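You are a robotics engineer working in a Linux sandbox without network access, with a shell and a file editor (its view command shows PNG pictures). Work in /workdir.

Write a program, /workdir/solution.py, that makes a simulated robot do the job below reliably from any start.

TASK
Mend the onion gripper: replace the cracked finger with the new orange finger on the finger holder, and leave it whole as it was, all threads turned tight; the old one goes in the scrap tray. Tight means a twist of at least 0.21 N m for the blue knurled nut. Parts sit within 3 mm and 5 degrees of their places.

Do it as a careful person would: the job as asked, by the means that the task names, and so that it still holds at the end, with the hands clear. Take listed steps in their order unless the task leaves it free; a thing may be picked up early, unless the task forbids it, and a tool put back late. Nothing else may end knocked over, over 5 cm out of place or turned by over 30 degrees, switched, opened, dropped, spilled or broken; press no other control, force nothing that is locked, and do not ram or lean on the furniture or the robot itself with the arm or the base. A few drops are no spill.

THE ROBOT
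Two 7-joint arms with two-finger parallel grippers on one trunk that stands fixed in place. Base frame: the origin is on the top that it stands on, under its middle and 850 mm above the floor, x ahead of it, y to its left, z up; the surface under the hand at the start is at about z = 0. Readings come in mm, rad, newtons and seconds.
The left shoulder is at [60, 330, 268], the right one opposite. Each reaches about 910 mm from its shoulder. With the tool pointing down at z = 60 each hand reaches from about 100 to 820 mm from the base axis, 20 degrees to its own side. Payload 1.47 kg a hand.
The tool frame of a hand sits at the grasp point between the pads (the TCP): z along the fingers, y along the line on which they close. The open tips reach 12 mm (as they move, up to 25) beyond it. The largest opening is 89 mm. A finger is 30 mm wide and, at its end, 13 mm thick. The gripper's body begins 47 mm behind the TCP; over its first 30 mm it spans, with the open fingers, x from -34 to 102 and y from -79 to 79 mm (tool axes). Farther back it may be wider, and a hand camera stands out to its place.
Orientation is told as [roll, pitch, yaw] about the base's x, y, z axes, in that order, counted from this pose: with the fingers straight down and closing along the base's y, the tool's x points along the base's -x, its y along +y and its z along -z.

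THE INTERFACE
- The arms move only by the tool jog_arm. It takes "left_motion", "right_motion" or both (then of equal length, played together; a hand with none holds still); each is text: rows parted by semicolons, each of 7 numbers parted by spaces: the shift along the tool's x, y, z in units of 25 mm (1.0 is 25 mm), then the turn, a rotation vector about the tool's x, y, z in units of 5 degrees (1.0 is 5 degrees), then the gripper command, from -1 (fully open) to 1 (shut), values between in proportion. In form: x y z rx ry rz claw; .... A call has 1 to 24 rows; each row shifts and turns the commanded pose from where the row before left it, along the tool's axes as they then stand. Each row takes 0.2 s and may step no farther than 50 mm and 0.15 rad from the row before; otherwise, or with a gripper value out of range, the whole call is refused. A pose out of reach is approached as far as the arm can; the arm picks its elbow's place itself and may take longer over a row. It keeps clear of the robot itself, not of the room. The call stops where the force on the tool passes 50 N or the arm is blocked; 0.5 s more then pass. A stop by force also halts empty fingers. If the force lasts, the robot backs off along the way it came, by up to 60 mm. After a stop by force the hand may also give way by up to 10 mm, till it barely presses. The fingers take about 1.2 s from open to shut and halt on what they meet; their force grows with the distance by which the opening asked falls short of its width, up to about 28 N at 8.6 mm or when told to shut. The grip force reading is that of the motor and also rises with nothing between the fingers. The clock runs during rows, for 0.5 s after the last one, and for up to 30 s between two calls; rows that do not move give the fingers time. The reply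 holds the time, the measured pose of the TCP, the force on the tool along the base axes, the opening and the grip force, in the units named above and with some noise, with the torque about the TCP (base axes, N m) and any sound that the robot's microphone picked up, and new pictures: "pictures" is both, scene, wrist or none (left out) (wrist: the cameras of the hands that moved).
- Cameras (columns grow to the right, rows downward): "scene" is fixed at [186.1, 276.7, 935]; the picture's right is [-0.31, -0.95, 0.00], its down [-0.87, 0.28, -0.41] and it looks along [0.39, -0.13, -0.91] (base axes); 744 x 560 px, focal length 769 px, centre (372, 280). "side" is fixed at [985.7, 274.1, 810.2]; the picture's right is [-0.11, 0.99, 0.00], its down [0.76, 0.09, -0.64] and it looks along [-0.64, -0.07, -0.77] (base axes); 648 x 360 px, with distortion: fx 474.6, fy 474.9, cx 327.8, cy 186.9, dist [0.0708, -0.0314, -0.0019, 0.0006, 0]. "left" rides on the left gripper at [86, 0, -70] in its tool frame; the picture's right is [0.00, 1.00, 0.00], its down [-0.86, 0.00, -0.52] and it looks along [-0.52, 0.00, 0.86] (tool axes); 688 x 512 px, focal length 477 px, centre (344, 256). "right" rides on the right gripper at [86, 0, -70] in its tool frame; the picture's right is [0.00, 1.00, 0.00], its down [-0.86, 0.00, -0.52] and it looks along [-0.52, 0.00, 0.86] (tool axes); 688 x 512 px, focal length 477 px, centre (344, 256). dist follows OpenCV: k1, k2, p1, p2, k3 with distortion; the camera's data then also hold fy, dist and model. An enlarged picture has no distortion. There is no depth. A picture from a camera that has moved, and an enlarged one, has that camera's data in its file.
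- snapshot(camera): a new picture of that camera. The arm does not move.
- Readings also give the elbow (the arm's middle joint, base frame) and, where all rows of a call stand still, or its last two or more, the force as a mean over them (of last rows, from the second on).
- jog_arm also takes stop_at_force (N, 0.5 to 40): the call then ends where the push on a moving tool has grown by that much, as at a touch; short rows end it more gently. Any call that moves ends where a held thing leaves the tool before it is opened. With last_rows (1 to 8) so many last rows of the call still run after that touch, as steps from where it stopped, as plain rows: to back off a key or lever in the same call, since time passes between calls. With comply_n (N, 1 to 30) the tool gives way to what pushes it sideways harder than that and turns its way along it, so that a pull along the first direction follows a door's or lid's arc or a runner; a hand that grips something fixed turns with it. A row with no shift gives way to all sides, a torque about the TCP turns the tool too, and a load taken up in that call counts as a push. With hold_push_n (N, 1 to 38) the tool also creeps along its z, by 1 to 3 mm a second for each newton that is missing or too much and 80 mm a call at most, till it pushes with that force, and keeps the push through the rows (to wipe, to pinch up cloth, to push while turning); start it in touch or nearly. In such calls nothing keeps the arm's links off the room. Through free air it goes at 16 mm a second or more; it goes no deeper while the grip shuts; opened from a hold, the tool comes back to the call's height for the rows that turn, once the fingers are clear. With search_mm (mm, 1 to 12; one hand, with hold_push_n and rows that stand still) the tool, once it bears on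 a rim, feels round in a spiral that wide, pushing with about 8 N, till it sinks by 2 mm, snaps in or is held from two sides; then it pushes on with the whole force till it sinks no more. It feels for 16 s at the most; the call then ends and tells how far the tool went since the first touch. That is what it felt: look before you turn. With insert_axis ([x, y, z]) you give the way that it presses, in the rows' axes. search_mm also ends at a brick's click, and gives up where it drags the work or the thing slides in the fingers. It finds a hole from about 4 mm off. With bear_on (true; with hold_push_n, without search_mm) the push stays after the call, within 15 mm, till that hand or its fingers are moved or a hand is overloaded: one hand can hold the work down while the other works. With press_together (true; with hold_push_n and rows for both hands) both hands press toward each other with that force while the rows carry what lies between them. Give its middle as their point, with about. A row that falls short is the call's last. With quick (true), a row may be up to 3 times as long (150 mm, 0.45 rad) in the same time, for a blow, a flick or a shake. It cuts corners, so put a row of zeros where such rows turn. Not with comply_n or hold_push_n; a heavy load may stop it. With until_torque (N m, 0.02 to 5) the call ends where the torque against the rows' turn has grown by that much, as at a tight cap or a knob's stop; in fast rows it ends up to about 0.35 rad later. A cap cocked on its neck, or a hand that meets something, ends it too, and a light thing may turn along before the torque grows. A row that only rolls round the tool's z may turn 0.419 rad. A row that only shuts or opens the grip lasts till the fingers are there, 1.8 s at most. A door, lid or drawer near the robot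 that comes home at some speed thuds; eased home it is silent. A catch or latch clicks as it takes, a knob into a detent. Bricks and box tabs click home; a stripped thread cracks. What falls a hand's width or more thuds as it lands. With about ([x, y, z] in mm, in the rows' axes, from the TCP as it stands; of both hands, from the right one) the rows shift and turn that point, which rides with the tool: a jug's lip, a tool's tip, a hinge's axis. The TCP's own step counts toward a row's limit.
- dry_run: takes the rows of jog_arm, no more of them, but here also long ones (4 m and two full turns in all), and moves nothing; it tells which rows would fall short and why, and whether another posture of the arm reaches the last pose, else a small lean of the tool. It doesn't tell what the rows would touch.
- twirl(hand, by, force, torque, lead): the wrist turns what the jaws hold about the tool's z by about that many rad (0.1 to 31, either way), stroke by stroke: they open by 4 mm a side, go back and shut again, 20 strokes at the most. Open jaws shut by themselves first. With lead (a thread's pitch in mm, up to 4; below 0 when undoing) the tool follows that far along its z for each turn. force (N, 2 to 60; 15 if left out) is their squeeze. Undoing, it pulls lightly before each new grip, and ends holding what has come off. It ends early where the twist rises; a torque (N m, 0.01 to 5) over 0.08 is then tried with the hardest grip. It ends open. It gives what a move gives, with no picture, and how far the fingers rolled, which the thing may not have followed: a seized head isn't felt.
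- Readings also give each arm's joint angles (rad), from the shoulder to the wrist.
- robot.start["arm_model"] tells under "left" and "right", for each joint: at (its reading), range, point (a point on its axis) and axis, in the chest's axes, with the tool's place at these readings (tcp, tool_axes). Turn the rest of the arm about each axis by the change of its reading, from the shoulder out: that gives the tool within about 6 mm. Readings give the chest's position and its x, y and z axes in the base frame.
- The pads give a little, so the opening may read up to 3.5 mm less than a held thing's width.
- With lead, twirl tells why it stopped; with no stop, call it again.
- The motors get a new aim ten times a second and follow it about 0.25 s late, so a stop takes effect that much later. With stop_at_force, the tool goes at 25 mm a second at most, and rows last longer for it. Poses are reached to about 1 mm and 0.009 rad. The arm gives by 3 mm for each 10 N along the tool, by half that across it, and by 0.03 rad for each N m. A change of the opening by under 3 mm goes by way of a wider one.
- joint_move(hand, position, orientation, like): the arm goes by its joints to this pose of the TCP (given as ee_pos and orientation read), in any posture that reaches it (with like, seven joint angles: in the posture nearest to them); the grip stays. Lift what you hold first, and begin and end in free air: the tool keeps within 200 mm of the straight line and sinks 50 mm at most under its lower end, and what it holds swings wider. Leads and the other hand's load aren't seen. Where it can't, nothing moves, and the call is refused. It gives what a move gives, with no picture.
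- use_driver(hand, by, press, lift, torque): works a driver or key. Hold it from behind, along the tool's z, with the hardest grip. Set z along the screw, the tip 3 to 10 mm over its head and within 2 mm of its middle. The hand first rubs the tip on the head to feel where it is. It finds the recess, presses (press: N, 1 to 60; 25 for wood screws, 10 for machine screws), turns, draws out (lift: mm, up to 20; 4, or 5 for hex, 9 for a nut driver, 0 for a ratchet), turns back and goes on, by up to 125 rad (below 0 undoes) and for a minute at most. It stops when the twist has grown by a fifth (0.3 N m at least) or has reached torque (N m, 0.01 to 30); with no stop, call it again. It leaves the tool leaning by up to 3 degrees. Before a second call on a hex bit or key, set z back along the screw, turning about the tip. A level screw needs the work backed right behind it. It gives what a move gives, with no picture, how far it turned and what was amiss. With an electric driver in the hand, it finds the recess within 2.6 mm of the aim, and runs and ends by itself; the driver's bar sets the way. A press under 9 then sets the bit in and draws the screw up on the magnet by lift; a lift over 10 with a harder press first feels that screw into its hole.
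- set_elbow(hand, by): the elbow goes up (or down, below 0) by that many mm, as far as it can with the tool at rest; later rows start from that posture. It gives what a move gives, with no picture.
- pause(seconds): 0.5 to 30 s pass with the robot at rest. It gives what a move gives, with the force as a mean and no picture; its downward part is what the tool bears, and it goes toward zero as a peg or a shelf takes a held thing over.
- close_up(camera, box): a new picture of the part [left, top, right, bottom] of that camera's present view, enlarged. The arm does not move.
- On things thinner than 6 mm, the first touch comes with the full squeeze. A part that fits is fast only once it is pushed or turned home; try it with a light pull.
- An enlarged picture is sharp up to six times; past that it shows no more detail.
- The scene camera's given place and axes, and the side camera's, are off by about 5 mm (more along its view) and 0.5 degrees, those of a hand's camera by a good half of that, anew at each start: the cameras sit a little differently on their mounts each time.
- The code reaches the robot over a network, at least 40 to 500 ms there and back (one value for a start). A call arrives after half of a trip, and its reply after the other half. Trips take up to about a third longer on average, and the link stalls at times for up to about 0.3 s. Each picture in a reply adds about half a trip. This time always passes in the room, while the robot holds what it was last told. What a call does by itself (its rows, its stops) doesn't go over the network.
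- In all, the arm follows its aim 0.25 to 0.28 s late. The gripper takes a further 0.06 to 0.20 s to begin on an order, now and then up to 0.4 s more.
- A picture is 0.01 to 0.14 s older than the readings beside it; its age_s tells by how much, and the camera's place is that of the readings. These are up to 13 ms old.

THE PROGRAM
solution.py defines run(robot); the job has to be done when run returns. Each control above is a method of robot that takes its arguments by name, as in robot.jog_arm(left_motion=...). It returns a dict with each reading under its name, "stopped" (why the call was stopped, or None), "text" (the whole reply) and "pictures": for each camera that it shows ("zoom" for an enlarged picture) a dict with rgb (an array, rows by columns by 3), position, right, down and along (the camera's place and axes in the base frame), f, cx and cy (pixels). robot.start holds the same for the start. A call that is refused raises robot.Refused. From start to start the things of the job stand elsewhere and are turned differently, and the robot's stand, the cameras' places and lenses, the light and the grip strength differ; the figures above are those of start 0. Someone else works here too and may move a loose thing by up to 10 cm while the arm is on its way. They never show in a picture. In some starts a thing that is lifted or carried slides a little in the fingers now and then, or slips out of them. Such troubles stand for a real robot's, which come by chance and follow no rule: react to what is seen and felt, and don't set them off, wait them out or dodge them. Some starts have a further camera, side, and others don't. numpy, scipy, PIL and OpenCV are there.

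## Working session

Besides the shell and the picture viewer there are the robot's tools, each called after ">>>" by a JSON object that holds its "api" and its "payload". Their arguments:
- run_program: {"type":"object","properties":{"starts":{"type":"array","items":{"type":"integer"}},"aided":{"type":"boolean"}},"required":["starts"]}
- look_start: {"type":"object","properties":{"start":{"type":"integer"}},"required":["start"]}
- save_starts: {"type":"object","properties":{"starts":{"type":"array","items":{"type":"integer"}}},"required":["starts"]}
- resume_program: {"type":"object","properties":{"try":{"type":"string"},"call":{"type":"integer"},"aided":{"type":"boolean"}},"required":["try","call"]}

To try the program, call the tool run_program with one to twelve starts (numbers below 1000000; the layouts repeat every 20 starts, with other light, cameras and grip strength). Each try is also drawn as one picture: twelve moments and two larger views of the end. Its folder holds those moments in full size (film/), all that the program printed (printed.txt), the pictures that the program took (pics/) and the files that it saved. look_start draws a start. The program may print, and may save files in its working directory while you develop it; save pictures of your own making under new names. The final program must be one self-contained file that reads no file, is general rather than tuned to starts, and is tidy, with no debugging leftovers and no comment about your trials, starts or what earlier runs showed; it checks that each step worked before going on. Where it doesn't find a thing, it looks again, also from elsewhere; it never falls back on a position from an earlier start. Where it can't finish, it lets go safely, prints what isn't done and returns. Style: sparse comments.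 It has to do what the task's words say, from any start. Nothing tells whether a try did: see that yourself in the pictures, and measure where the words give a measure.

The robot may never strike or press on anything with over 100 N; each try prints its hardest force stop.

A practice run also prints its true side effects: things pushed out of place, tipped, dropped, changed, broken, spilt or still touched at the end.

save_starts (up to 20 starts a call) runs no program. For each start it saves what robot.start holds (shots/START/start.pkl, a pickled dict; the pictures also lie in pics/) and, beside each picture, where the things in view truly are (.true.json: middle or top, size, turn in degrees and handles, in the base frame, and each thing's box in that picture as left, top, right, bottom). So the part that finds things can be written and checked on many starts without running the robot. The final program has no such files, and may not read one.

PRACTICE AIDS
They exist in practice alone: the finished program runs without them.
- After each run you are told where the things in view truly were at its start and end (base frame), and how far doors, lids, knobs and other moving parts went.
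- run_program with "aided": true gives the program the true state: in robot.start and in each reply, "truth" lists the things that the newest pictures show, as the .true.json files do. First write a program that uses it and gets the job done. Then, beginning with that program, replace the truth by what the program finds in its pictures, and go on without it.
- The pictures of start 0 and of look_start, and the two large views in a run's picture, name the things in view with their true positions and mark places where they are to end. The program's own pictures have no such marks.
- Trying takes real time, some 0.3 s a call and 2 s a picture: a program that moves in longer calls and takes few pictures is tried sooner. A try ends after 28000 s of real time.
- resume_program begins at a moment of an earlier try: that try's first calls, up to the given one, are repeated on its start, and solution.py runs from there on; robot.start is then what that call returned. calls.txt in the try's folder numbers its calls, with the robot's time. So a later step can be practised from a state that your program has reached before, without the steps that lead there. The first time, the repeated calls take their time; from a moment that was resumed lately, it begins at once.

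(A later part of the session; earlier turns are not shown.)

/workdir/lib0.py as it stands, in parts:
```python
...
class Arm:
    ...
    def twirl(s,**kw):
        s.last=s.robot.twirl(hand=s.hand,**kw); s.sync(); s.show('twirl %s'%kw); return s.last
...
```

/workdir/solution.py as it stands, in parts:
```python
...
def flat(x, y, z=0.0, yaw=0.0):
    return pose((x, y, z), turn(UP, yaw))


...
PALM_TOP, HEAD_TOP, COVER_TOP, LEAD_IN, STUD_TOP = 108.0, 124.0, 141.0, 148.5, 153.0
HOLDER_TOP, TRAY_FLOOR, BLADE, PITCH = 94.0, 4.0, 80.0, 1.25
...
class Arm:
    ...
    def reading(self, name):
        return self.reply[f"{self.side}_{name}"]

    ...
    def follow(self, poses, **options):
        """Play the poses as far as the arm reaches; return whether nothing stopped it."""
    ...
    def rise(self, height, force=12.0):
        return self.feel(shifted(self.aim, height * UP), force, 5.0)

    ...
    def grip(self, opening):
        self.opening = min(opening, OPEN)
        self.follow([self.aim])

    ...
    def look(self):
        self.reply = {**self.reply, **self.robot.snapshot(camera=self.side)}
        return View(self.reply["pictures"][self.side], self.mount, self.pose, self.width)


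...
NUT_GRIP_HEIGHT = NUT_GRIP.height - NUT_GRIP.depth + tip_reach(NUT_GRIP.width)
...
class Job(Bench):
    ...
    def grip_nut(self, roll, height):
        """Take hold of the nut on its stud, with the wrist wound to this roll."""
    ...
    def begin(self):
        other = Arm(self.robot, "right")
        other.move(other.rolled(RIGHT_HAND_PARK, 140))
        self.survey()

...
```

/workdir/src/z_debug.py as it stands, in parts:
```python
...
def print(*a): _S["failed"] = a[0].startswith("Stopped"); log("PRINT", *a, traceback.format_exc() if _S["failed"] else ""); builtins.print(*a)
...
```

```bash
cd /workdir; cat src/f_job.py; cat src/z_debug.py; cat build.sh
```

```text
# ---------------------------------------------------------------- the job

SNUG, TIGHT, STANDOFF = 0.16, 0.32, 50.0
NUT_GRIP = NUT_GRIPS[0]
NUT_GRIP_HEIGHT = NUT_GRIP.height - NUT_GRIP.depth + tip_reach(NUT_GRIP.width)
# Allowances for a grasp: room round the hand, spare opening and the wrist's largest roll.
USUAL, ROOMY = [(4, 14, 160), (0.5, 8, 180)], [(10, 14, 155)]
TOUCH_SLACKS = (9, 14, 17, 20)
PECKS = (0, 0, 0.6, -0.6, 1.2, -1.2, 0, 0.6, -0.6, 1.8, -1.8, 0)


class Job(Bench):

    @property
    def held(self):
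        return self.arm.parts[0]

    @property
    def slant(self):
        return slant_of(self.held.seat)

    def check_hold(self, view):
        """See how the held part now sits in the jaws."""
        part, best = self.held, (None, 0.0)
        wider = [((x, 0, z), (12, 6, 3, 2)) for x, z in ((0, 0), (0, 6), (6, 0), (-6, 0), (0, -6))]
        for shift, reaches in [((0, 0, 0), (4, 3, 2)), *wider]:
            found = fit([view], part.solids, view.tool @ pose(shift) @ part.seat, part.slack_in_jaws, reaches,
                        pivot=view.tool @ pose((0, 0, 18)))
            best = max(best, found, key=lambda f: f[1])
            if best[1] > 0.8:
                break
        if best[1] > 0.5:
            part.correct(best[0])

    def approach(self, tool):
        self.travel(tool)
        return self.arm.feel(tool, step=5)

    def unmoved(self, thing):
        before = thing.pose
        return self.refit(thing, [self.arm.look()]) and gap(before, thing.pose) < 6

    def hover(self, tool, height, thing):
        """Stop over a tool pose; return whether the thing there is seen where it was."""
        return self.approach(shifted(tool, height * UP)) and self.unmoved(thing)

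    def choose_grasp(self, part, failed, allowances=USUAL):
        """A grasp to which the hand can come from above and then along its fingers, unlike those that failed."""
        grasps = sorted(part.grasps(), key=lambda g: sum(np.linalg.norm(difference(g[0], f)) < 40 for f in failed))
        solids, obstacles = self.hiders(part.host or part), self.obstacles(part.host or part)
        for room, margin, roll_limit in allowances:
            for tool, width in grasps:
                opening = min(width + margin, OPEN)
                if (all(self.is_clear(backed(tool, by), opening, solids, room) for by in (0, STANDOFF / 2))
                        and self.has_room(backed(tool, STANDOFF), opening, obstacles, room, roll_limit)):
                    return tool, width, opening
        raise Cramped(f"there is no room to take the {part.name}")

    def pick(self, part):
        """Take a part and lift it clear."""
        arm, failed = self.arm, []
        for attempt in range(6):
            if part.host is not None:
                self.locate(part.host, 110, arm.roll(self.choose_grasp(part, failed)[0]))
            elif attempt:
                self.find(part)
            tool, width, opening = self.choose_grasp(part, failed)
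            grasp = inverse(part.pose) @ tool
            arm.grip(opening)
            if self.approach(backed(tool, STANDOFF)):
                if not self.unmoved(part.host or part) and attempt % 2 == 0:
                    continue
                if arm.descend(part.pose @ grasp, (20, 5, 0), line=-tool[:3, 2]):
                    arm.grip(0)
                    if abs(arm.width - width) < 2.5 and self.draw_out(part):
                        return
                    arm.grip(opening)
                arm.feel(backed(arm.aim, STANDOFF), 12, 5)
            failed.append(tool)
        raise Cramped(f"the {part.name} could not be taken")

    def draw_out(self, part):
        """Lift the gripped part; if it sticks in its seat, set it back."""
        arm, seat, host, start = self.arm, part.seat, part.host, self.arm.aim
        arm.hold(part)
        if host is None:
            way_out = [shifted(tool, 5 * UP) for tool in (start, backed(start, STANDOFF))]
            arm.follow(arm.path(way_out, 5), stop_at_force=12)
        elif not arm.rise(part.lift):
            arm.feel(start, 8)
            part.put(seat, host)
        return part.host is arm

    def grasp_at(self, part, frame):
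        """How the part would sit in the jaws if it were taken from this pose; None if it couldn't be taken."""
        seat, host = part.seat, part.host
        part.put(frame)
        try:
            return inverse(self.choose_grasp(part, [], ROOMY)[0]) @ frame
        except Cramped:
            return None
        finally:
            part.put(seat, host)

    def pulls(self, part):
        """Free shifts of a lying part toward bare spots, first those after which it can be taken."""
        points, solids = apply(part.pose, skin(part.solids, 4)), self.hiders(part)
        middle, doubtful = points.mean(axis=0), []
        lengths = self.distances(middle)
        for k in np.argsort(2 * lengths + self.drawbacks(self.obstacles(part), 60))[:400:5]:
            pull = np.clip(lengths[k], 35, 110) * unit((self.spots[k] - middle) * (1, 1, 0))
            if min(s.distance(points + share * pull).min() for s in solids for share in np.linspace(0.2, 1, 5)) > -1:
                if self.grasp_at(part, shifted(part.pose, pull)) is None:
                    doubtful.append(pull)
                else:
                    yield pull
        yield from doubtful

    def pressing(self, part, pull):
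        """A pose in which the shut jaws bear on the part's top or front end and can make this pull, or None."""
        points, solids, obstacles = apply(part.pose, skin(part.solids, 4)), self.hiders(part), self.obstacles(part)
        ahead = points @ unit(pull)
        tilts, patches, spins = (0, 20, 35, 50), [points[ahead > ahead.max() - 25], points], (0, 180, 90, -90)
        if isinstance(part, RoundPart):  # a corner of the jaws catches in its hole
            tilts, patches, spins = (35, 50, 20), [points], (45, -45, 135, -135)
        for tilt, patch, spin in product(tilts, patches, spins):
            tool = pose(axes=turn(np.cross(UP, pull), tilt)) @ downward((0, 0, 0), heading(pull) + spin)
            tool = shifted(tool, summit(patch) + summit(-apply(tool, corners(jaws(0)))))
            if (all(self.is_clear(shifted(tool, k * pull - 3 * UP), 0, solids, 2) for k in np.linspace(0, 1, 5))
                    and self.has_room(shifted(tool, 15 * UP), 0, obstacles, 2)):
                return tool
        return None

    def drag_out(self, part):
        """Draw a lying part toward open table; return whether there was a way."""
        arm = self.arm
        for pull in self.pulls(part):
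            tool = self.pressing(part, pull)
            if tool is not None:
                arm.grip(0)
                if self.approach(shifted(tool, 15 * UP)) and not arm.feel(shifted(tool, -12 * UP), 2, 1.5):
                    arm.follow(arm.path([arm.aim] * 3 + [shifted(arm.aim, pull)], 5.5), hold_push_n=3)
                arm.rise(25)
                arm.grip(60)
                part.put(shifted(part.pose, pull))
                return True
        return False

    def make_room(self, part):
        """Drag a cramped part out, or else move what was put down beside it; return whether either could be done."""
        if part.bottom < 20 and self.drag_out(part):
            return True
        earlier = takewhile(lambda other: other is not part, (self.nut, self.cover))
        near = [other for other in earlier if other.host is None and gap(other.pose, pose(part.top)) < 130]
        for other in near:
            self.carry(other, self.set_aside, self.aside)
        return bool(near)

    def let_go(self, seat, host=None):
        self.held.put(seat, host)
        self.arm.grip(self.arm.held_width + 14)
        self.arm.rise(25)

    def standing(self, yaw, tilt, place):
        """The tool pose that sets the held part down on a place."""
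        tool, part = downward((0, 0, 0), yaw, tilt), self.held
        points = apply(tool @ part.seat, corners(part.solids))
        low = min(points[:, 2].min(), lowest(tool, hand_points(round(self.arm.held_width))[0]))
        return shifted(tool, place - np.r_[(points.min(axis=0) + points.max(axis=0))[:2] / 2, low])

    def touch_down(self, tool, slack):
        """Lower the load till it rests; return whether that was within slack of the tool's height."""
        if self.arm.feel(shifted(tool, (slack + 4) * UP), step=5):
            self.arm.feel(shifted(tool, -6 * UP), 2.5, 1.5)
        return self.arm.pose[2, 3] - tool[2, 3] < slack

    def placings(self):
        """Yaws, tilts and bare spots for setting the held part down: a finger flat, else as upright as can be."""
        arm, part, obstacles = self.arm, self.held, self.obstacles()
        topples = isinstance(part, RoundPart) and abs(self.slant) > 60
        size = np.ptp(corners(part.solids), axis=0).max() / 2 + 25 * topples
        cost = self.distances(self.stand.pose[:3, 3]) + self.drawbacks(obstacles, size + 45)
        for fallen in (f for f in (self.new, *self.fingers) if f.host is None):
            cost += 8 * np.maximum(170 - self.distances(fallen.top), 0)
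        roomy = self.room_at_spots(obstacles) > size - 15
        spots = [self.spots[k] for k in np.argsort(cost) if roomy[k]][:400:3]
        for steepest in (-47, -42, -36, -28):
            for spot in spots:
                tilt, yaw = self.slant, yaw_of(arm.aim) - 0.3 * arm.roll(arm.aim)
                if isinstance(part, Finger):
                    tilt = min(tilt + 84, tilt - 84, key=abs)
                    head = (downward(spot, 0, tilt) @ part.seat)[:3, 2]
                    yaw = heading(spot - self.stand.pose[:3, 3]) - heading(head)
                for spin in (0, -45, 45, -90, 90, -135, 135, 180):
                    way = yaw + spin, np.clip(tilt, steepest, 8 - steepest), spot
                    tool = self.standing(*way)
                    if self.has_room(tool, arm.held_width + 14, obstacles, 18) and self.can_retake(tool @ part.seat):
                        yield way

    def can_retake(self, frame):
        """Whether the held part, if it is a finger and is laid in this pose, can be taken again by its head."""
        if not isinstance(self.held, Finger):
            return True
        seat = self.grasp_at(self.held, frame)
        return seat is not None and self.held.is_handy(seat)

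    def set_aside(self):
        for slack in TOUCH_SLACKS:
            self.check_hold(self.arm.look())
            way = next(self.placings(), None)
            if way is None:
                break
            self.travel(self.standing(*way))
            self.check_hold(self.arm.look())
            if self.touch_down(self.standing(*way), slack):
                self.let_go(self.held.pose)
                return
            keep = self.distances(way[2]) > 70
            self.spots, self.margins = self.spots[keep], self.margins[keep]
            self.arm.rise(40)
        raise Trouble(f"there is no room to put the {self.held.name} down")

    def laying(self, end, tilt):
        """The tool pose that sets the held finger's tip down in one end of the tray."""
        tool = self.tray.pose @ downward((0, 0, 0), end, tilt)
        tip = -summit(-apply(tool @ self.held.seat, corners(self.held.solids)))
        return shifted(tool, apply(self.tray.pose @ flat(0, 0, 0, end), (-46, 0, TRAY_FLOOR)) - tip)

    def scrap(self):
        """Lay the held finger along the tray, tip first."""
        arm, part = self.arm, self.held
        for attempt, slack in enumerate(TOUCH_SLACKS):
            self.check_hold(arm.look())
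            self.locate(self.tray, 270, arm.roll(arm.aim))
            obstacles = self.obstacles()
            tilts = [tilt for tilt in (40, 30, 15, 0, -15, -30) if 22 < tilt - self.slant < 80]
            ways = [(end, tilt) for tilt in tilts for end in (0, 180)]
            way = next((w for w in ways if self.has_room(self.laying(*w), arm.held_width + 14, obstacles, 3)), None)
            if way is None:
                raise Trouble("there is no room to reach the scrap tray")
            over_tray = self.hover(self.laying(*way), 60, self.tray) or attempt % 2
            if over_tray and self.touch_down(self.laying(*way), slack):
                self.let_go(self.tray.pose @ flat(0, 0, 0, way[0]) @ flat(34, 0, TRAY_FLOOR, 90) @ part.rests[0])
                return
            arm.rise(40)
        raise Trouble("the cracked finger could not be laid in the tray")

    def seating(self, seat):
        return self.stand.pose @ seat @ inverse(self.held.seat)

    def line_up(self, seats, height):
        """Bring the held part over one of these seats, with the camera outward; return which."""
        arm, obstacles = self.arm, self.obstacles()
        self.check_hold(arm.look())
        for seat in sorted(seats, key=lambda s: -(s @ inverse(self.held.seat))[:2, 0] @ s[:2, 3]):
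            if self.has_room(shifted(self.seating(seat), 18 * UP), arm.held_width + 14, obstacles, 1):
                for _ in range(2):
                    self.locate(self.stand, 170, arm.roll(self.seating(seat)))
                    if self.hover(self.seating(seat), height, self.stand):
                        break
                return seat
        raise Trouble(f"there is no room to fit the {self.held.name}")

    def fit_in(self, seat, depth, spins=(0, 90, -90, 180)):
        """Lower the held part into a seat on the stand. It meets the rim at depth above the seat."""
        arm, part = self.arm, self.held
        entry = (0, 0, corners(part.solids)[:, 2].min())
        for _ in range(2):
            lined = self.line_up([seat @ flat(0, 0, 0, spin) for spin in spins], depth + 16)
            for aside in PECKS:
                view = arm.look()
                self.check_hold(view)
                self.refit(self.stand, [view], (6, 3, 2))
                tool = self.seating(lined @ flat(aside, 0))
                if arm.descend(tool, (depth + 10, depth + 6, depth + 3), apply(part.seat, entry)):
                    arm.feel(shifted(arm.aim, -10 * UP), 3, 1.5)
                if self.sink(tool, depth):
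                    self.let_go(lined, self.stand)
                    return
                arm.rise(tool[2, 3] + depth + 14 - arm.pose[2, 3])
        raise Trouble(f"the {part.name} did not go into its place")

    def sink(self, tool, depth):
        """Go on from the rim to the seat; return whether the part got there."""
        arm, near = self.arm, 2.0
        for _ in range(4):
            above = arm.pose[2, 3] - tool[2, 3]
            if above < near:
                return True
            if above < depth - 3 or isinstance(self.held, RoundPart):
                arm.feel(shifted(arm.aim, -(above + 4) * UP), 6, 3 if above > 8 else 1.5)
                if arm.pose[2, 3] - tool[2, 3] < above - 2:
                    continue
            if isinstance(self.held, Finger):
                return above < 18
            arm.follow([arm.aim] * 3, hold_push_n=5, search_mm=3)
            if "it sank" in arm.reply["text"]:
                near = 3.8
        return arm.pose[2, 3] - tool[2, 3] < near

    def grip_nut(self, roll, height):
        """Take hold of the nut on its stud, with the wrist wound to this roll."""
        arm, stand = self.arm, self.stand
        arm.grip(NUT_GRIP.width + 12)
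        for _ in range(3):
            if np.linalg.norm(arm.pose[:3, 3] - stand.pose[:3, 3] - height * UP) > 8:
                self.locate(stand, 90, roll)
                if not (self.hover(arm.rolled(stand.pose[:3, 3] + height * UP, roll), 30, stand)
                        and arm.descend(arm.rolled(stand.pose[:3, 3] + height * UP, roll), (15, 4))):
                    arm.rise(30)
                    continue
            arm.wind(roll)
            self.refit(stand, [arm.look()], (6, 3, 2))
            arm.descend(downward(stand.pose[:3, 3] + height * UP, yaw_of(arm.aim)), (0, 0))
            arm.grip(0)
            if abs(arm.width - NUT_GRIP.width) < 2.5:
                return
            arm.grip(NUT_GRIP.width + 20)
            arm.rise(50)
        raise Lost("the nut could not be gripped")

    def unscrew(self):
        """Turn the nut back, stroke by stroke, till a light pull lifts it."""
        arm, nut = self.arm, self.nut
        for stroke in range(16):
            self.grip_nut(-155, nut.seat[2, 3] + NUT_GRIP_HEIGHT)
            if stroke == 0:
                arm.follow([arm.aim @ flat(0, 0, 0, -a) for a in (3, 6, 9, 12)])
            before = arm.aim
            arm.screw(arm.wrist - 155)
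            turned = arm.aim
            seat = flat(0, 0, min(nut.seat[2, 3] + turned[2, 3] - before[2, 3], LEAD_IN + 1.5))
            nut.put(seat, self.stand)
            arm.hold(nut)
            if arm.feel(shifted(turned, 8 * UP), 4, 1.5):
                return
            nut.put(seat, self.stand)
            arm.move(turned)
        raise Trouble("the nut did not come off")

    def screw_on(self):
        """Set the held nut on the stud and run it down till it is snug."""
        arm, nut = self.arm, self.nut
        self.fit_in(NUT_LOOSE, STUD_TOP - LEAD_IN)
        for stroke in range(14):
            self.grip_nut(155, COVER_TOP + NUT_GRIP_HEIGHT + 1.5)
            free = arm.screw(310, until_torque=SNUG, **({"hold_push_n": 3} if stroke < 2 else {}))
            nut.put(flat(0, 0, max(nut.seat[2, 3] - PITCH * 310 / 360, COVER_TOP)), self.stand)
            if not free:
                break
        arm.grip(NUT_GRIP.width + 14)
        arm.rise(25)

    def tighten(self):
        arm = self.arm
        for torque in (TIGHT, TIGHT, 0.85 * TIGHT):
            self.grip_nut(60, COVER_TOP + NUT_GRIP_HEIGHT)
            arm.reply = self.robot.twirl(hand=arm.side, by=3, force=30, torque=torque, lead=PITCH)
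            arm.aim, arm.opening = arm.pose, arm.width
            if "rose to the torque" in arm.reply["text"]:
                arm.grip(NUT_GRIP.width + 14)
                arm.rise(25)
                if self.measure(self.nut) and self.seated(self.nut, NUT_SEAT):
                    return
        raise Trouble("the nut did not get tight")

    def aside(self, part):
        points = apply(part.pose, corners(part.solids))
        return (part.host is None and lean(part.pose) < 8 and part.bottom < 1
                and all(solid.distance(points).min() > 3 for solid in self.obstacles(part)))

    def in_tray(self, part):
        points = apply(inverse(self.tray.pose) @ part.pose, corners(part.solids))
        return np.all(np.abs(points).max(axis=0) < (78, 39, 40))

    def seated(self, part, seat):
        off = inverse(self.stand.pose @ seat) @ part.pose
        return gap(off, pose()) < 4 and abs(off[2, 3]) < 2.2 and lean(off) < 4.5

    def carry(self, part, deliver, arrived):
        """Take the part and deliver it. If it falls or misses, find it and begin again."""
        for _ in range(8):
            askew = isinstance(part, RoundPart) and part.host is None and not self.aside(part)
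            try:
                if part is self.nut and part.host is self.stand:
                    self.unscrew()
                else:
                    self.pick(part)
                if askew or not part.is_handy(part.seat):
                    self.set_aside()
                else:
                    deliver()
            except Lost as lost:
                print(f"Looking again: {lost}.")
                self.arm.grip(60)
            except Cramped:
                if not self.make_room(part):
                    raise
            self.find(part)
            if arrived(part):
                return
        raise Trouble(f"the {part.name} did not get to its place")

    def begin(self):
        other = Arm(self.robot, "right")
        other.move(other.rolled(RIGHT_HAND_PARK, 140))
        self.survey()

    def install(self, part, seat, deliver):
        self.carry(part, deliver, lambda _: self.seated(part, seat))

    def steps(self):
        return [
            ("find the things", self.begin),
            ("take the nut off", lambda: self.carry(self.nut, self.set_aside, self.aside)),
            ("take the cover off", lambda: self.carry(self.cover, self.set_aside, self.aside)),
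            ("find the cracked finger", self.find_cracked),
            ("scrap the cracked finger", lambda: self.carry(self.old, self.scrap, self.in_tray)),
            ("fit the new finger", lambda: self.install(
                self.new, self.slot, lambda: self.fit_in(self.slot, BLADE, (0, 180)))),
            ("put the cover back", lambda: self.install(
                self.cover, COVER_SEAT, lambda: self.fit_in(COVER_SEAT, STUD_TOP - HEAD_TOP))),
            ("screw the nut on", lambda: self.install(self.nut, NUT_SEAT, self.screw_on)),
            ("tighten the nut", self.tighten)]

    def give_up(self):
        """Put down what is held and take the hand clear."""
        arm = self.arm
        with suppress(Trouble, self.robot.Refused):
            if arm.parts:
                self.set_aside()
        with suppress(Trouble, self.robot.Refused):
            if arm.parts:
                arm.feel(shifted(arm.aim, -arm.aim[2, 3] * UP), 3, 5)
                self.let_go(None)
        with suppress(Trouble, self.robot.Refused):
            arm.grip(max(arm.width + 14, arm.opening))
            self.travel(arm.aim)


def run(robot):
    job = Job(robot)
    steps = job.steps()
    for done, (_, step) in enumerate(steps):
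        try:
            step()
        except Exception as trouble:
            print(f"Stopped: {trouble}. Not done: {', '.join(name for name, _ in steps[done:])}.")
            job.give_up()
            return
    print("The onion gripper is mended.")


# ================================================================ development only
import builtins, pickle, time, traceback
_log = open("log.txt", "w")
np.set_printoptions(precision=1, suppress=True, linewidth=220)
_S = {"job": None, "truth": [], "t": 0, "n": 0, "shots": [], "depth": 0}
def log(*a): builtins.print("%6.1f #%d" % (_S["t"], _S["n"]), " " * _S["depth"], *a, file=_log, flush=True)
def ps(p): return "none" if p is None else "[%.1f %.1f %.1f y%.0f l%.1f]" % (*p[:3, 3], heading(p[:, 0]), lean(p))
_NAMES = {"onion gripper": "onion gripper", "finger holder": "finger holder", "scrap tray": "scrap tray", "nut": "blue knurled nut", "cover": "round cover", "cracked finger": "cracked finger", "new finger": "orange finger"}
_CEN = {"onion gripper": (-17.5, 0, 76.5), "finger holder": (0, 0, 47), "scrap tray": (0, 0, 13), "nut": (0, 0, 8), "cover": (0, 0, 8.5), "cracked finger": (0, 0, -32), "new finger": (0, 0, -32)}
def vs(thing):
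    if thing.seat is None: return thing.name + " unknown"
    c = apply(thing.pose, _CEN[thing.name]); t = [x for x in _S["truth"] if x["name"] == _NAMES[thing.name] and "centre" in x]
    if not t: return "%s %s" % (thing.name, ps(thing.pose))
    t = min(t, key=lambda x: np.linalg.norm(c - x["centre"]))
    return "%s %s err %s true yaw %s tilt %s" % (thing.name, ps(thing.pose), c - t["centre"], t["yaw"], t.get("tilt"))
DROP = 0.0
TWIST = False
_rng = np.random.default_rng()
def _maybe_drop(r, name, kw):
    j = _S["job"]
    if name == "jog_arm" and j and j.arm.parts and "left_motion" in kw and _S.get("fuse") is not None and "hold_push_n" not in kw:
        rows = [x.split() for x in kw["left_motion"].split(";")]
        for k, row in enumerate(rows):
            _S["fuse"] -= np.linalg.norm(np.array(row[:3], float)) * 25
            if _S["fuse"] < 0 and k + 3 < len(rows):
                _S["fuse"] = None; rows = rows[:k + 3]
                for x in rows[k:]: x[6] = "%.3f" % max(-1, 1 - 2 * (j.arm.held_width + 10) / OPEN)
                r.jog_arm(**{**kw, "left_motion": "; ".join(" ".join(x) for x in rows)}); _S["n"] += 1
                out = r.jog_arm(left_motion="0 0 0 0 0 0 1"); log("FORCED DROP of", j.held.name)
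                return {**out, "stopped": "the held thing left the tool"}
    return getattr(r, name)(**kw)
_carry = Job.carry
def _carry_with_fuse(self, part, *a):
    _S["fuse"] = _rng.uniform(15, 230) if _rng.random() < DROP else None
    return _carry(self, part, *a)
Job.carry = _carry_with_fuse
class Spy:
    def __init__(s, r): s.r, s.start, s.Refused, s.seen = r, r.start, r.Refused, r.start
    def __getattr__(s, name):
        def call(**kw):
            out = _maybe_drop(s.r, name, kw); _S["n"] += 1; _S["t"] = out.get("t", _S["t"])
            if "left_ee_pos" in out: s.seen = out
            if out.get("pictures") and _S["job"]:
                _S["truth"] = out.get("truth") or []
                j = _S["job"]
                for cam, p in out["pictures"].items():
                    if cam in ("left", "right"):
                        p = dict(p); p["rgb"] = cv2.imencode(".png", np.asarray(p["rgb"], np.uint8))[1]
                        _S["shots"].append(dict(n=_S["n"], cam=cam, pic=p, truth=_S["truth"], pos=s.seen[cam + "_ee_pos"], ori=s.seen[cam + "_orientation"], width=s.seen[cam + "_width"], mount=j.arm.mount.copy(), held=[(q.name, q.seat) for q in j.arm.parts]))
            if name == "dry_run":
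                if "fall short" in out["text"]: log("dry:", out["text"][:150])
            elif name != "snapshot":
                extra = [l.replace("the commanded pose", "cp")[:120] for l in out["text"].split("\n") if not l.startswith(("left_", "right_", "t:", "chest", "left joints", "right joints"))]
                h = "right" if "right_motion" in kw and "left_motion" not in kw else "left"
                opts = {k: v for k, v in kw.items() if "motion" not in k}
                log("  .", name[:5], h[0], opts or "", out[h + "_ee_pos"], np.round(np.degrees(out[h + "_orientation"]), 1), "F", out[h + "_force"], "Tz", out[h + "_ft_torque"][2], "w", out[h + "_width"], "j6", round(out[h + "_joint angles"][5], 1), "j7", out[h + "_joint angles"][6], "el", round(out[h + "_elbow"][2]), extra or "")
            return out
        return call
def _wrap(name, after=None):
    f = getattr(Job, name)
    def g(self, *a, **k):
        if not after: log(">", name, *[x.name for x in a if isinstance(x, Thing)])
        _S["depth"] += not after
        if after: _S["share"] = 0
        try: r = f(self, *a, **k)
        finally: _S["depth"] -= not after
        if after: log(name, "share %.2f" % _S.get("share", 0), after(self, r, *a))
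        return r
    setattr(Job, name, g)
_fit = fit
def fit(*a, **k):
    r = _fit(*a, **k); _S["share"] = max(_S.get("share", 0), r[1]); return r
for _n in dir(Job):
    if _n in "drag_out search locate calibrate survey pick set_aside fit_in unscrew screw_on tighten scrap find_cracked carry find line_up give_up".split(): _wrap(_n)
_wrap("refit", lambda s, r, t, *a: "%s %s" % (r, vs(t)))
_wrap("measure", lambda s, r, t, *a: "%s %s" % (r, vs(t)))
_wrap("spot", lambda s, r, t, *a: "%s %s" % (r, vs(t)))
_wrap("check_hold", lambda s, r, *a: "held %s %s" % (ps(pose((0, 0, 0), TOOL_DOWN) @ s.arm.parts[0].seat), vs(s.arm.parts[0])))
_wrap("calibrate", lambda s, r, *a: "%s mount %s" % (vs(s.stand), s.arm.mount))
_init = Job.__init__
def _job_init(self, robot): _init(self, robot); _S["job"] = self
Job.__init__ = _job_init
_run = run
def print(*a): _S["failed"] = a[0].startswith("Stopped"); log("PRINT", *a, traceback.format_exc() if _S["failed"] else ""); builtins.print(*a)
def run(robot):
    try: _run(Spy(robot))
    except Exception: _S["failed"] = True; log(traceback.format_exc()); builtins.print(traceback.format_exc()[-600:])
    j = _S["job"]
    if _S.get("failed"):
        try:
            for p in list(j.arm.parts): p.put(None)
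            j.arm.grip(89); here = j.arm.pose[:3, 3]
            for roll in (85, -95):
                j.look_from(np.r_[here[:2], 350] + 90 * j.arm.rolled(here, roll)[:3, 0], roll)
                log("TRUTH", [(x["name"], x["centre"], x["yaw"], x.get("tilt")) for x in _S["truth"] if "centre" in x and x["name"] != "onion"])
            j.robot.snapshot(camera="scene")
        except Exception: log(traceback.format_exc())
    elif TWIST:
        try:
            j.grip_nut(0, COVER_TOP + NUT_GRIP_HEIGHT)
            for way in (1, -1):
                for k in range(16):
                    j.arm.follow([j.arm.aim @ flat(0, 0, 0, 0.4 * way)] * 3); tz = j.arm.reading("ft_torque")[2]
                    if k % 2 or abs(tz) > 0.26: j.arm.look()
                    log("TWIST", way, tz, round(yaw_of(j.arm.pose), 2), [x["yaw"] for x in _S["truth"] if x["name"] in ("blue knurled nut", "onion gripper")])
                    if way > 0 and abs(tz) > 0.26: break
            j.arm.grip(45); j.arm.rise(30)
        except Exception: log(traceback.format_exc())
    pickle.dump(_S["shots"], open("shots.pkl", "wb"))
#!/bin/bash
cd /workdir
if [ "$1" = final ]; then cat src/[a-y]_*.py > solution.py; else cat src/[a-z]_*.py > solution.py; fi
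python3 -c "import ast;ast.parse(open('solution.py').read())" && wc -l solution.py
```

```bash
cd /workdir; for r in 002_start3 003_start3 004_start3 005_start3 006_start3 014_start18 018_start8; do echo "=== $r"; ls runs/$r; cut -c1-330 runs/$r/printed.txt | grep -i -n "twirl\|twist\|torque\|crack\|strip" | head -24; done
```

```text
=== 002_start3
calls.txt
film.png
pics
printed.txt
shots.pkl
solution.py
6:left_ft_torque: [0.0, -0.01, 0.0]
14:right_ft_torque: [0.02, -0.02, 0.01]
26:left_ft_torque: [-0.02, 0.02, -0.02]
34:right_ft_torque: [0.02, -0.02, 0.01]
46:left_ft_torque: [-0.05, -0.04, -0.01]
54:right_ft_torque: [0.0, -0.01, 0.01]
66:left_ft_torque: [0.01, -0.01, 0.01]
74:right_ft_torque: [-0.01, -0.01, 0.02]
87:left_ft_torque: [-0.01, 0.01, -0.02]
96:right_ft_torque: [0.01, 0.0, 0.03]
108:left_ft_torque: [0.02, 0.0, -0.03]
116:right_ft_torque: [0.01, 0.0, 0.0]
128:left_ft_torque: [0.02, -0.01, 0.0]
136:right_ft_torque: [0.0, 0.0, -0.04]
148:left_ft_torque: [-0.01, 0.02, 0.0]
156:right_ft_torque: [-0.03, 0.01, 0.0]
168:left_ft_torque: [-0.02, -0.01, -0.03]
176:right_ft_torque: [-0.02, 0.03, 0.02]
188:left_ft_torque: [0.01, 0.01, -0.02]
196:right_ft_torque: [0.0, 0.01, 0.01]
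208:left_ft_torque: [0.05, 0.02, 0.0]
216:right_ft_torque: [0.03, -0.02, 0.03]
=== 003_start3
calls.txt
film.png
printed.txt
solution.py
25:left_ft_torque: [-0.01, -0.01, 0.01]
33:right_ft_torque: [0.01, -0.02, 0.01]
=== 004_start3
calls.txt
film.png
printed.txt
shots.pkl
solution.py
13:twirl {'by': -6.28, 'lead': -1.5} 56.6 [549.8, 376.9, 173.1] [ -0.3   0.2 -86.3] F [0.2, -0.4, -0.6] T [0.03, -0.02, 0.03] w 44.5 0.0 j7 1.587 ['fingers rolled: -6.283', 'strokes: 3']
15:twirl {'by': -6.28, 'lead': -1.5} 91.5 [549.7, 376.4, 173.9] [ -0.5   0.5 -86.4] F [-1.1, 0.6, 0.0] T [0.0, 0.01, -0.02] w 44.5 0.0 j7 1.564 ['fingers rolled: -6.283', 'strokes: 3']
17:twirl {'by': -6.28, 'lead': -1.5} 126.3 [550.0, 375.6, 175.0] [ -0.8   0.3 -86.9] F [-0.1, -0.5, -0.5] T [-0.02, -0.03, 0.03] w 44.5 0.1 j7 1.541 ['fingers rolled: -6.283', 'strokes: 3']
19:twirl {'by': -6.28, 'lead': -1.5} 161.6 [550.2, 377.7, 176.5] [ -1.1   0.5 -87. ] F [0.3, -0.4, 1.1] T [0.01, 0.02, -0.03] w 44.5 0.0 j7 1.531 ['fingers rolled: -6.283', 'strokes: 3']
21:twirl {'by': -6.28, 'lead': -1.5} 197.2 [550.2, 376.3, 177.3] [ -1.6   0.6 -87.3] F [0.5, 0.2, 0.0] T [0.0, 0.02, 0.01] w 45.3 0.1 j7 1.525 ['fingers rolled: -6.283', 'strokes: 3']
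23:twirl {'by': -6.28, 'lead': -1.5} 233.9 [550.4, 376.3, 178.5] [ -1.8   0.5 -87.5] F [-0.3, 0.8, 0.5] T [0.0, 0.02, -0.01] w 45.3 0.1 j7 1.517 ['fingers rolled: -6.283', 'strokes: 3']
=== 005_start3
calls.txt
film.png
printed.txt
shots.pkl
solution.py
2:twirl {'by': -31, 'lead': -1.25} 257.5 [549.5, 376.5, 183.4] [  0.    0.3 -15.9] F [0.3, -0.1, -0.1] T [0.03, 0.04, 0.03] w 29.9 27.7 j7 2.751 ['fingers rolled: -4.363', 'strokes: 2', 'stopped: it has come off its thread and is still held']
7:left_ft_torque: [0.03, 0.04, 0.03]
15:right_ft_torque: [-0.01, -0.04, 0.0]
=== 006_start3
calls.txt
film.png
printed.txt
shots.pkl
solution.py
7:left_ft_torque: [0.01, -0.04, -0.02]
15:right_ft_torque: [0.0, 0.0, -0.01]
71:   truth [('orange finger', [552.0, 343.0, 76.0], -175.0, 0), ('orange finger', [583.0, 379.0, 76.0], -85.0, 0), ('orange finger', [516.0, 374.0, 76.0], -85.0, 0), ('orange finger', [500.0, 155.0, 62.0], 86.0, 0), ('cracked finger', [547.0, 410.0, 76.0], -175.0, 0), ('finger holder', [500.0, 155.0, 47.0], 86.0, 0)]
72:   truth [('orange finger', [552.0, 343.0, 76.0], -175.0, 0), ('orange finger', [583.0, 379.0, 76.0], -85.0, 0), ('orange finger', [516.0, 374.0, 76.0], -85.0, 0), ('orange finger', [500.0, 155.0, 62.0], 86.0, 0), ('cracked finger', [547.0, 410.0, 76.0], -175.0, 0), ('finger holder', [500.0, 155.0, 47.0], 86.0, 0)]
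75:   truth [('cracked finger', [547.0, 410.0, 76.0], -176.0, 0)]
78:   truth [('cracked finger', [548.0, 411.0, 176.0], -176.0, 0)]
79:   truth [('cracked finger', [548.0, 411.0, 216.0], -176.0, 0)]
=== 014_start18
calls.txt
film.png
printed.txt
solution.py
5:left_ft_torque: [0.03, 0.02, 0.02]
13:right_ft_torque: [-0.02, 0.02, 0.01]
=== 018_start8
calls.txt
film.png
printed.txt
solution.py
1:a [501. 210. 200.] -85.2 ['t: 3.7', 'left_ee_pos: [501.8, 211.7, 199.1]', 'left_orientation: [0.003, -0.002, -1.485]', 'left_force: [0.6, 0.7, -0.1]', 'left_ft_torque: [0.01, 0.0, -0.03]', 'left_width: 88.9', 'left_gripper_force: 0.0', 'left_joint angles: [-0.613, -0.019, 0.869, 2.143, 0.019, 1.007, 1.902]', 'left_elbow: [105.8,
3:b [500. 280. 350.] -8.5 ['t: 7.3', 'left_ee_pos: [498.6, 279.0, 348.7]', 'left_orientation: [0.002, -0.002, -0.152]', 'left_force: [0.1, -0.6, -0.8]', 'left_ft_torque: [-0.02, 0.0, -0.02]', 'left_width: 88.9', 'left_gripper_force: 0.1', 'left_joint angles: [-0.798, -0.195, 0.822, 1.833, 0.141, 1.442, 2.986]', 'left_elbow: [72.0,
4:c [500. 280. 350.] -8.5 ['t: 9.0', 'left_ee_pos: [498.7, 280.4, 348.6]', 'left_orientation: [0.002, -0.002, -0.152]', 'left_force: [0.1, -0.3, 0.4]', 'left_mean force: [0.09, -0.23, 0.09]', 'left_ft_torque: [0.02, 0.01, 0.0]', 'left_width: 88.9', 'left_gripper_force: 0.0', 'left_joint angles: [-0.799, -0.195, 0.819, 1.833, 0.141
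5:d [500. 280. 320.] -8.5 ['t: 9.9', 'left_ee_pos: [498.9, 280.3, 319.1]', 'left_orientation: [0.002, -0.002, -0.152]', 'left_force: [-0.4, -0.3, -0.6]', 'left_ft_torque: [0.01, 0.01, 0.0]', 'left_width: 88.9', 'left_gripper_force: 0.1', 'left_joint angles: [-0.791, -0.199, 0.82, 1.92, 0.147, 1.358, 2.979]', 'left_elbow: [70.3, 28
6:e [950. 280. 370.] -8.5 ['t: 13.1', 'left_ee_pos: [696.7, 279.3, 342.2]', 'left_orientation: [0.002, -0.002, -0.152]', 'left_force: [-0.4, 0.6, 0.8]', 'left_ft_torque: [0.01, 0.02, -0.02]', 'left_width: 88.9', 'left_gripper_force: 0.1', 'left_joint angles: [-2.859, -0.967, 2.04, 0.394, 0.916, 1.96, 2.892]', 'left_elbow: [320.0, 
7:f [950. 280. 370.] -8.5 ['t: 14.0', 'left_ee_pos: [696.7, 278.9, 342.6]', 'left_orientation: [0.002, -0.002, -0.152]', 'left_force: [0.4, -0.8, -0.6]', 'left_mean force: [-0.14, 0.04, 0.11]', 'left_ft_torque: [-0.06, 0.05, 0.0]', 'left_width: 88.9', 'left_gripper_force: 0.1', 'left_joint angles: [-2.857, -0.967, 2.039, 0.394, 0.
8:g [500. 280. 320.] -8.5 ['t: 17.5', 'left_ee_pos: [248.4, 279.4, 293.4]', 'left_orientation: [-0.004, -0.003, -0.148]', 'left_force: [0.4, -0.3, 0.6]', 'left_ft_torque: [0.02, -0.01, -0.01]', 'left_width: 88.9', 'left_gripper_force: 0.1', 'left_joint angles: [-0.829, -1.319, 0.511, 2.552, 0.518, 1.834, 2.45]', 'left_elbow: [-104
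```

```bash
cd /workdir; grep -h "TWIST" runs/049_start318/log.txt | cut -c1-120; grep -h "twirl" runs/049_start3*/log.txt | cut -c1-420
```

```text
 734.6 #369  TWIST 1 0.13 -214.01 [-173.0, -59.0]
 736.1 #371  TWIST 1 0.08 -214.3 [-173.0, -59.0]
 738.2 #372  TWIST 1 0.16 -214.7 [-173.0, -59.0]
 739.7 #374  TWIST 1 0.11 -214.98 [-173.0, -59.0]
 741.8 #375  TWIST 1 0.19 -215.39 [-173.0, -59.0]
 743.2 #377  TWIST 1 0.14 -215.84 [-173.0, -59.0]
 745.4 #378  TWIST 1 0.1 -216.19 [-173.0, -59.0]
 746.9 #380  TWIST 1 0.08 -216.59 [-173.0, -60.0]
 748.9 #381  TWIST 1 0.09 -217.22 [-173.0, -60.0]
 750.4 #383  TWIST 1 0.08 -217.56 [-173.0, -60.0]
 752.4 #384  TWIST 1 0.11 -217.68 [-173.0, -60.0]
 754.0 #386  TWIST 1 0.16 -218.31 [-173.0, -60.0]
 756.0 #387  TWIST 1 0.05 -218.71 [-173.0, -60.0]
 757.5 #389  TWIST 1 0.08 -219.0 [-173.0, -60.0]
 759.6 #390  TWIST 1 0.1 -219.4 [-173.0, -60.0]
 761.0 #392  TWIST 1 0.04 -219.8 [-173.0, -60.0]
 763.2 #393  TWIST -1 0.04 -219.91 [-173.0, -60.0]
 764.6 #395  TWIST -1 -0.13 -219.68 [-173.0, -59.0]
 766.7 #396  TWIST -1 -0.1 -219.28 [-173.0, -59.0]
 768.2 #398  TWIST -1 -0.09 -218.99 [-173.0, -59.0]
 770.3 #399  TWIST -1 -0.17 -218.54 [-173.0, -59.0]
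 771.8 #401  TWIST -1 -0.19 -218.19 [-173.0, -58.0]
 773.9 #402  TWIST -1 -0.09 -217.68 [-173.0, -58.0]
 775.4 #404  TWIST -1 -0.18 -217.39 [-173.0, -57.0]
 777.5 #405  TWIST -1 -0.06 -216.88 [-173.0, -57.0]
 779.0 #407  TWIST -1 -0.19 -216.59 [-173.0, -56.0]
 781.4 #408  TWIST -1 -0.09 -216.19 [-173.0, -56.0]
 782.8 #410  TWIST -1 -0.11 -215.79 [-173.0, -55.0]
 784.8 #411  TWIST -1 -0.22 -215.39 [-173.0, -55.0]
 786.3 #413  TWIST -1 -0.16 -214.98 [-173.0, -54.0]
 788.3 #414  TWIST -1 -0.1 -214.53 [-173.0, -54.0]
 789.8 #416  TWIST -1 -0.1 -214.12 [-173.0, -53.0]
 712.5 #396     . twirl l {'hand': 'left', 'by': 3, 'force': 30, 'torque': 0.32, 'lead': 1.25} [221.5, 529.2, 167.6] [  0.    0.3 -76.1] F [0.1, 0.0, 0.1] Tz -0.02 w 45.3 j6 1.0 j7 0.963 el 523 ['fingers rolled: 0.471', 'strokes: 2', 'stopped: the twist at the wrist rose to the torque asked for']
 703.9 #349     . twirl l {'hand': 'left', 'by': 3, 'force': 30, 'torque': 0.32, 'lead': 1.25} [445.3, 364.1, 168.7] [  -0.1    0.1 -164.1] F [-0.1, 0.5, -1.0] Tz 0.02 w 44.3 j6 1.2 j7 0.826 el 488 ['fingers rolled: 0.192', 'strokes: 2', 'stopped: the twist at the wrist rose to the torque asked for']
 742.9 #359     . twirl l {'hand': 'left', 'by': 3, 'force': 30, 'torque': 0.32, 'lead': 1.25} [459.2, 315.5, 168.2] [   0.     0.  -133.2] F [0.3, 0.4, -0.6] Tz 0.05 w 44.1 j6 0.9 j7 0.834 el 567 ['fingers rolled: 0.017', 'strokes: 2', 'stopped: the twist at the wrist rose to the torque asked for']
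 627.7 #350     . twirl l {'hand': 'left', 'by': 3, 'force': 30, 'torque': 0.32, 'lead': 1.25} [573.6, 396.5, 167.7] [   0.2    0.  -131.3] F [-0.6, -0.2, -0.5] Tz -0.01 w 44.2 j6 1.0 j7 0.82 el 540 ['fingers rolled: 0.017', 'strokes: 2', 'stopped: the twist at the wrist rose to the torque asked for']
 669.9 #348     . twirl l {'hand': 'left', 'by': 3, 'force': 30, 'torque': 0.32, 'lead': 1.25} [519.3, 381.4, 167.4] [   0.1    0.1 -124.6] F [0.0, 0.2, 1.0] Tz -0.01 w 44.1 j6 0.9 j7 0.85 el 558 ['fingers rolled: 0.017', 'strokes: 2', 'stopped: the twist at the wrist rose to the torque asked for']
 597.0 #351     . twirl l {'hand': 'left', 'by': 3, 'force': 30, 'torque': 0.32, 'lead': 1.25} [511.1, 370.5, 167.1] [  -0.1   -0.1 -144.7] F [-0.1, -0.3, -0.6] Tz 0.0 w 44.8 j6 0.9 j7 0.525 el 560 ['fingers rolled: 0.367', 'strokes: 2', 'stopped: the twist at the wrist rose to the torque asked for']
```

```bash
cd /workdir; grep -n "def screw" -A22 src/*.py | head -60; grep -n "def follow" -A40 src/*.py | head -70
```

```text
src/d_arm.py:136:    def screw(self, angle, **options):
src/d_arm.py-137-        """Roll about the tool's z, clockwise from above if above 0, following the thread's lead."""
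src/d_arm.py-138-        count = int(abs(angle) / 23) + 1
src/d_arm.py-139-        steps = [(0, 0, PITCH * a / 360, 0, 0, a) for a in np.arange(1, count + 1) * angle / count]
src/d_arm.py-140-        return self.follow([nudged(self.aim, np.array(step)) for step in steps], **options)
src/d_arm.py-141-
src/d_arm.py-142-    def wind(self, roll):
src/d_arm.py-143-        """Roll the open hand till the wrist's last joint stands there."""
src/d_arm.py-144-        angle = self.wrist - roll
src/d_arm.py-145-        count = int(abs(angle) / 23) + 1
src/d_arm.py-146-        self.follow([self.aim @ flat(0, 0, 0, a) for a in np.arange(1, count + 1) * angle / count])
src/d_arm.py-147-
src/d_arm.py-148-    def raise_elbow(self):
src/d_arm.py-149-        self.reply = self.robot.set_elbow(hand=self.side, by=300)
src/d_arm.py-150-
src/d_arm.py-151-    @property
src/d_arm.py-152-    def flipped(self):
src/d_arm.py-153-        """Whether a tilted move has left the wrist turned over, where it has less reach."""
src/d_arm.py-154-        return self.reading("joint angles")[5] < 0
src/d_arm.py-155-
src/d_arm.py-156-    def unflip(self):
src/d_arm.py-157-        tool = self.rolled(self.within_reach(self.aim[:3, 3]), 0)
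src/d_arm.py-158-        with suppress(self.robot.Refused):
--
src/f_job.py:343:    def screw_on(self):
src/f_job.py-344-        """Set the held nut on the stud and run it down till it is snug."""
src/f_job.py-345-        arm, nut = self.arm, self.nut
src/f_job.py-346-        self.fit_in(NUT_LOOSE, STUD_TOP - LEAD_IN)
src/f_job.py-347-        for stroke in range(14):
src/f_job.py-348-            self.grip_nut(155, COVER_TOP + NUT_GRIP_HEIGHT + 1.5)
src/f_job.py-349-            free = arm.screw(310, until_torque=SNUG, **({"hold_push_n": 3} if stroke < 2 else {}))
src/f_job.py-350-            nut.put(flat(0, 0, max(nut.seat[2, 3] - PITCH * 310 / 360, COVER_TOP)), self.stand)
src/f_job.py-351-            if not free:
src/f_job.py-352-                break
src/f_job.py-353-        arm.grip(NUT_GRIP.width + 14)
src/f_job.py-354-        arm.rise(25)
src/f_job.py-355-
src/f_job.py-356-    def tighten(self):
src/f_job.py-357-        arm = self.arm
src/f_job.py-358-        for torque in (TIGHT, TIGHT, 0.85 * TIGHT):
src/f_job.py-359-            self.grip_nut(60, COVER_TOP + NUT_GRIP_HEIGHT)
src/f_job.py-360-            arm.reply = self.robot.twirl(hand=arm.side, by=3, force=30, torque=torque, lead=PITCH)
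src/f_job.py-361-            arm.aim, arm.opening = arm.pose, arm.width
src/f_job.py-362-            if "rose to the torque" in arm.reply["text"]:
src/f_job.py-363-                arm.grip(NUT_GRIP.width + 14)
src/f_job.py-364-                arm.rise(25)
src/f_job.py-365-                if self.measure(self.nut) and self.seated(self.nut, NUT_SEAT):
src/d_arm.py:81:    def follow(self, poses, **options):
src/d_arm.py-82-        """Play the poses as far as the arm reaches; return whether nothing stopped it."""
src/d_arm.py-83-        while poses:
src/d_arm.py-84-            batch = poses[:24]
src/d_arm.py-85-            self.reply = self.robot.jog_arm(**self.motion(batch), **options)
src/d_arm.py-86-            stopped = self.reply["stopped"]
src/d_arm.py-87-            if stopped and "on the row's line" in self.reply["text"]:
src/d_arm.py-88-                self.aim = self.nearest_on([self.aim, *batch])
src/d_arm.py-89-            elif stopped or "hold_push_n" in options or not self.is_at(batch[-1], 3.5):
src/d_arm.py-90-                self.aim = self.pose
src/d_arm.py-91-            else:
src/d_arm.py-92-                self.aim = batch[-1]
src/d_arm.py-93-            if self.parts and (self.width < self.held_width - 6 or "left the tool" in (stopped or "")):
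src/d_arm.py-94-                part = self.parts[0]
src/d_arm.py-95-                part.put(part.fallen)
src/d_arm.py-96-                raise Lost(f"the {part.name} slipped out of the jaws")
src/d_arm.py-97-            if stopped or not self.is_at(batch[-1]):
src/d_arm.py-98-                return not stopped
src/d_arm.py-99-            poses = self.path(poses[24:25]) + poses[25:]
src/d_arm.py-100-        return True
src/d_arm.py-101-
src/d_arm.py-102-    def nearest_on(self, poses):
src/d_arm.py-103-        along = [nudged(a, share * difference(a, b))
src/d_arm.py-104-                 for a, b in zip(poses, poses[1:]) for share in np.linspace(0, 1, 21)]
src/d_arm.py-105-        return min(along, key=lambda t: np.linalg.norm(difference(t, self.pose)))
src/d_arm.py-106-
src/d_arm.py-107-    def move(self, *stops, step=40.0):
src/d_arm.py-108-        if not self.follow(self.path(stops, step)):
src/d_arm.py-109-            raise Trouble(f"the arm was stopped: {self.reply['stopped']}")
src/d_arm.py-110-
src/d_arm.py-111-    def feel(self, goal, force=4.0, step=4.0):
src/d_arm.py-112-        """Move gently; return whether the goal was reached without a touch."""
src/d_arm.py-113-        return self.follow(self.path([goal], step, 1.5), stop_at_force=force) and self.is_at(goal)
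src/d_arm.py-114-
src/d_arm.py-115-    def rise(self, height, force=12.0):
src/d_arm.py-116-        return self.feel(shifted(self.aim, height * UP), force, 5.0)
src/d_arm.py-117-
src/d_arm.py-118-    def descend(self, goal, stages, point=(0, 0, 0), line=UP):
src/d_arm.py-119-        """Come down a line to the goal by stages, steering a point of the tool onto it. False at a touch."""
src/d_arm.py-120-        error = np.zeros(3)
src/d_arm.py-121-        for height in stages:
```

```bash
cd /workdir; cat > tmp/probe.py <<'EOF'


def _probe(j, label):
    j.grip_nut(0, COVER_TOP + NUT_GRIP_HEIGHT)
    yaws = lambda: [x["yaw"] for x in _S["truth"] if x["name"] in ("blue knurled nut", "onion gripper")]
    j.arm.look(); y0 = yaws(); out = []
    for k in range(20):
        j.arm.follow([j.arm.aim @ flat(0, 0, 0, -0.5)] * 2); out.append(round(-j.arm.reading("ft_torque")[2], 2))
    j.arm.look()
    builtins.print(label, "undo", out, "yaws", y0, yaws())
    j.arm.follow([j.arm.aim @ flat(0, 0, 0, -a) for a in (10, 20, 30)])
    j.arm.grip(45)


def _twirl(j, torque):
    arm = j.arm
    j.grip_nut(60, COVER_TOP + NUT_GRIP_HEIGHT)
    yaws = lambda: [x["yaw"] for x in _S["truth"] if x["name"] in ("blue knurled nut", "onion gripper")]
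    arm.look(); y0 = yaws()
    arm.reply = j.robot.twirl(hand=arm.side, by=3, force=30, torque=torque, lead=PITCH)
    arm.aim, arm.opening = arm.pose, arm.width
    extra = [l for l in arm.reply["text"].split("\n") if not l.startswith(("left_", "right_", "t:", "chest", "left joints", "right joints"))]
    arm.look()
    builtins.print("twirl", torque, extra, "yaws", y0, yaws())


def run(robot):
    j = Job(Spy(robot))
    try:
        j.begin()
        _probe(j, "factory")
        for torque in (0.32, 0.32, 0.40, 0.48):
            _twirl(j, torque)
            _probe(j, "after %.2f" % torque)
        j.arm.rise(30)
    except Exception:
        builtins.print(traceback.format_exc()[-900:])
EOF
cat src/[a-z]_*.py tmp/probe.py > solution.py; python3 -c "import ast;ast.parse(open('solution.py').read())"; wc -l solution.py
```

```text
1590 solution.py
```

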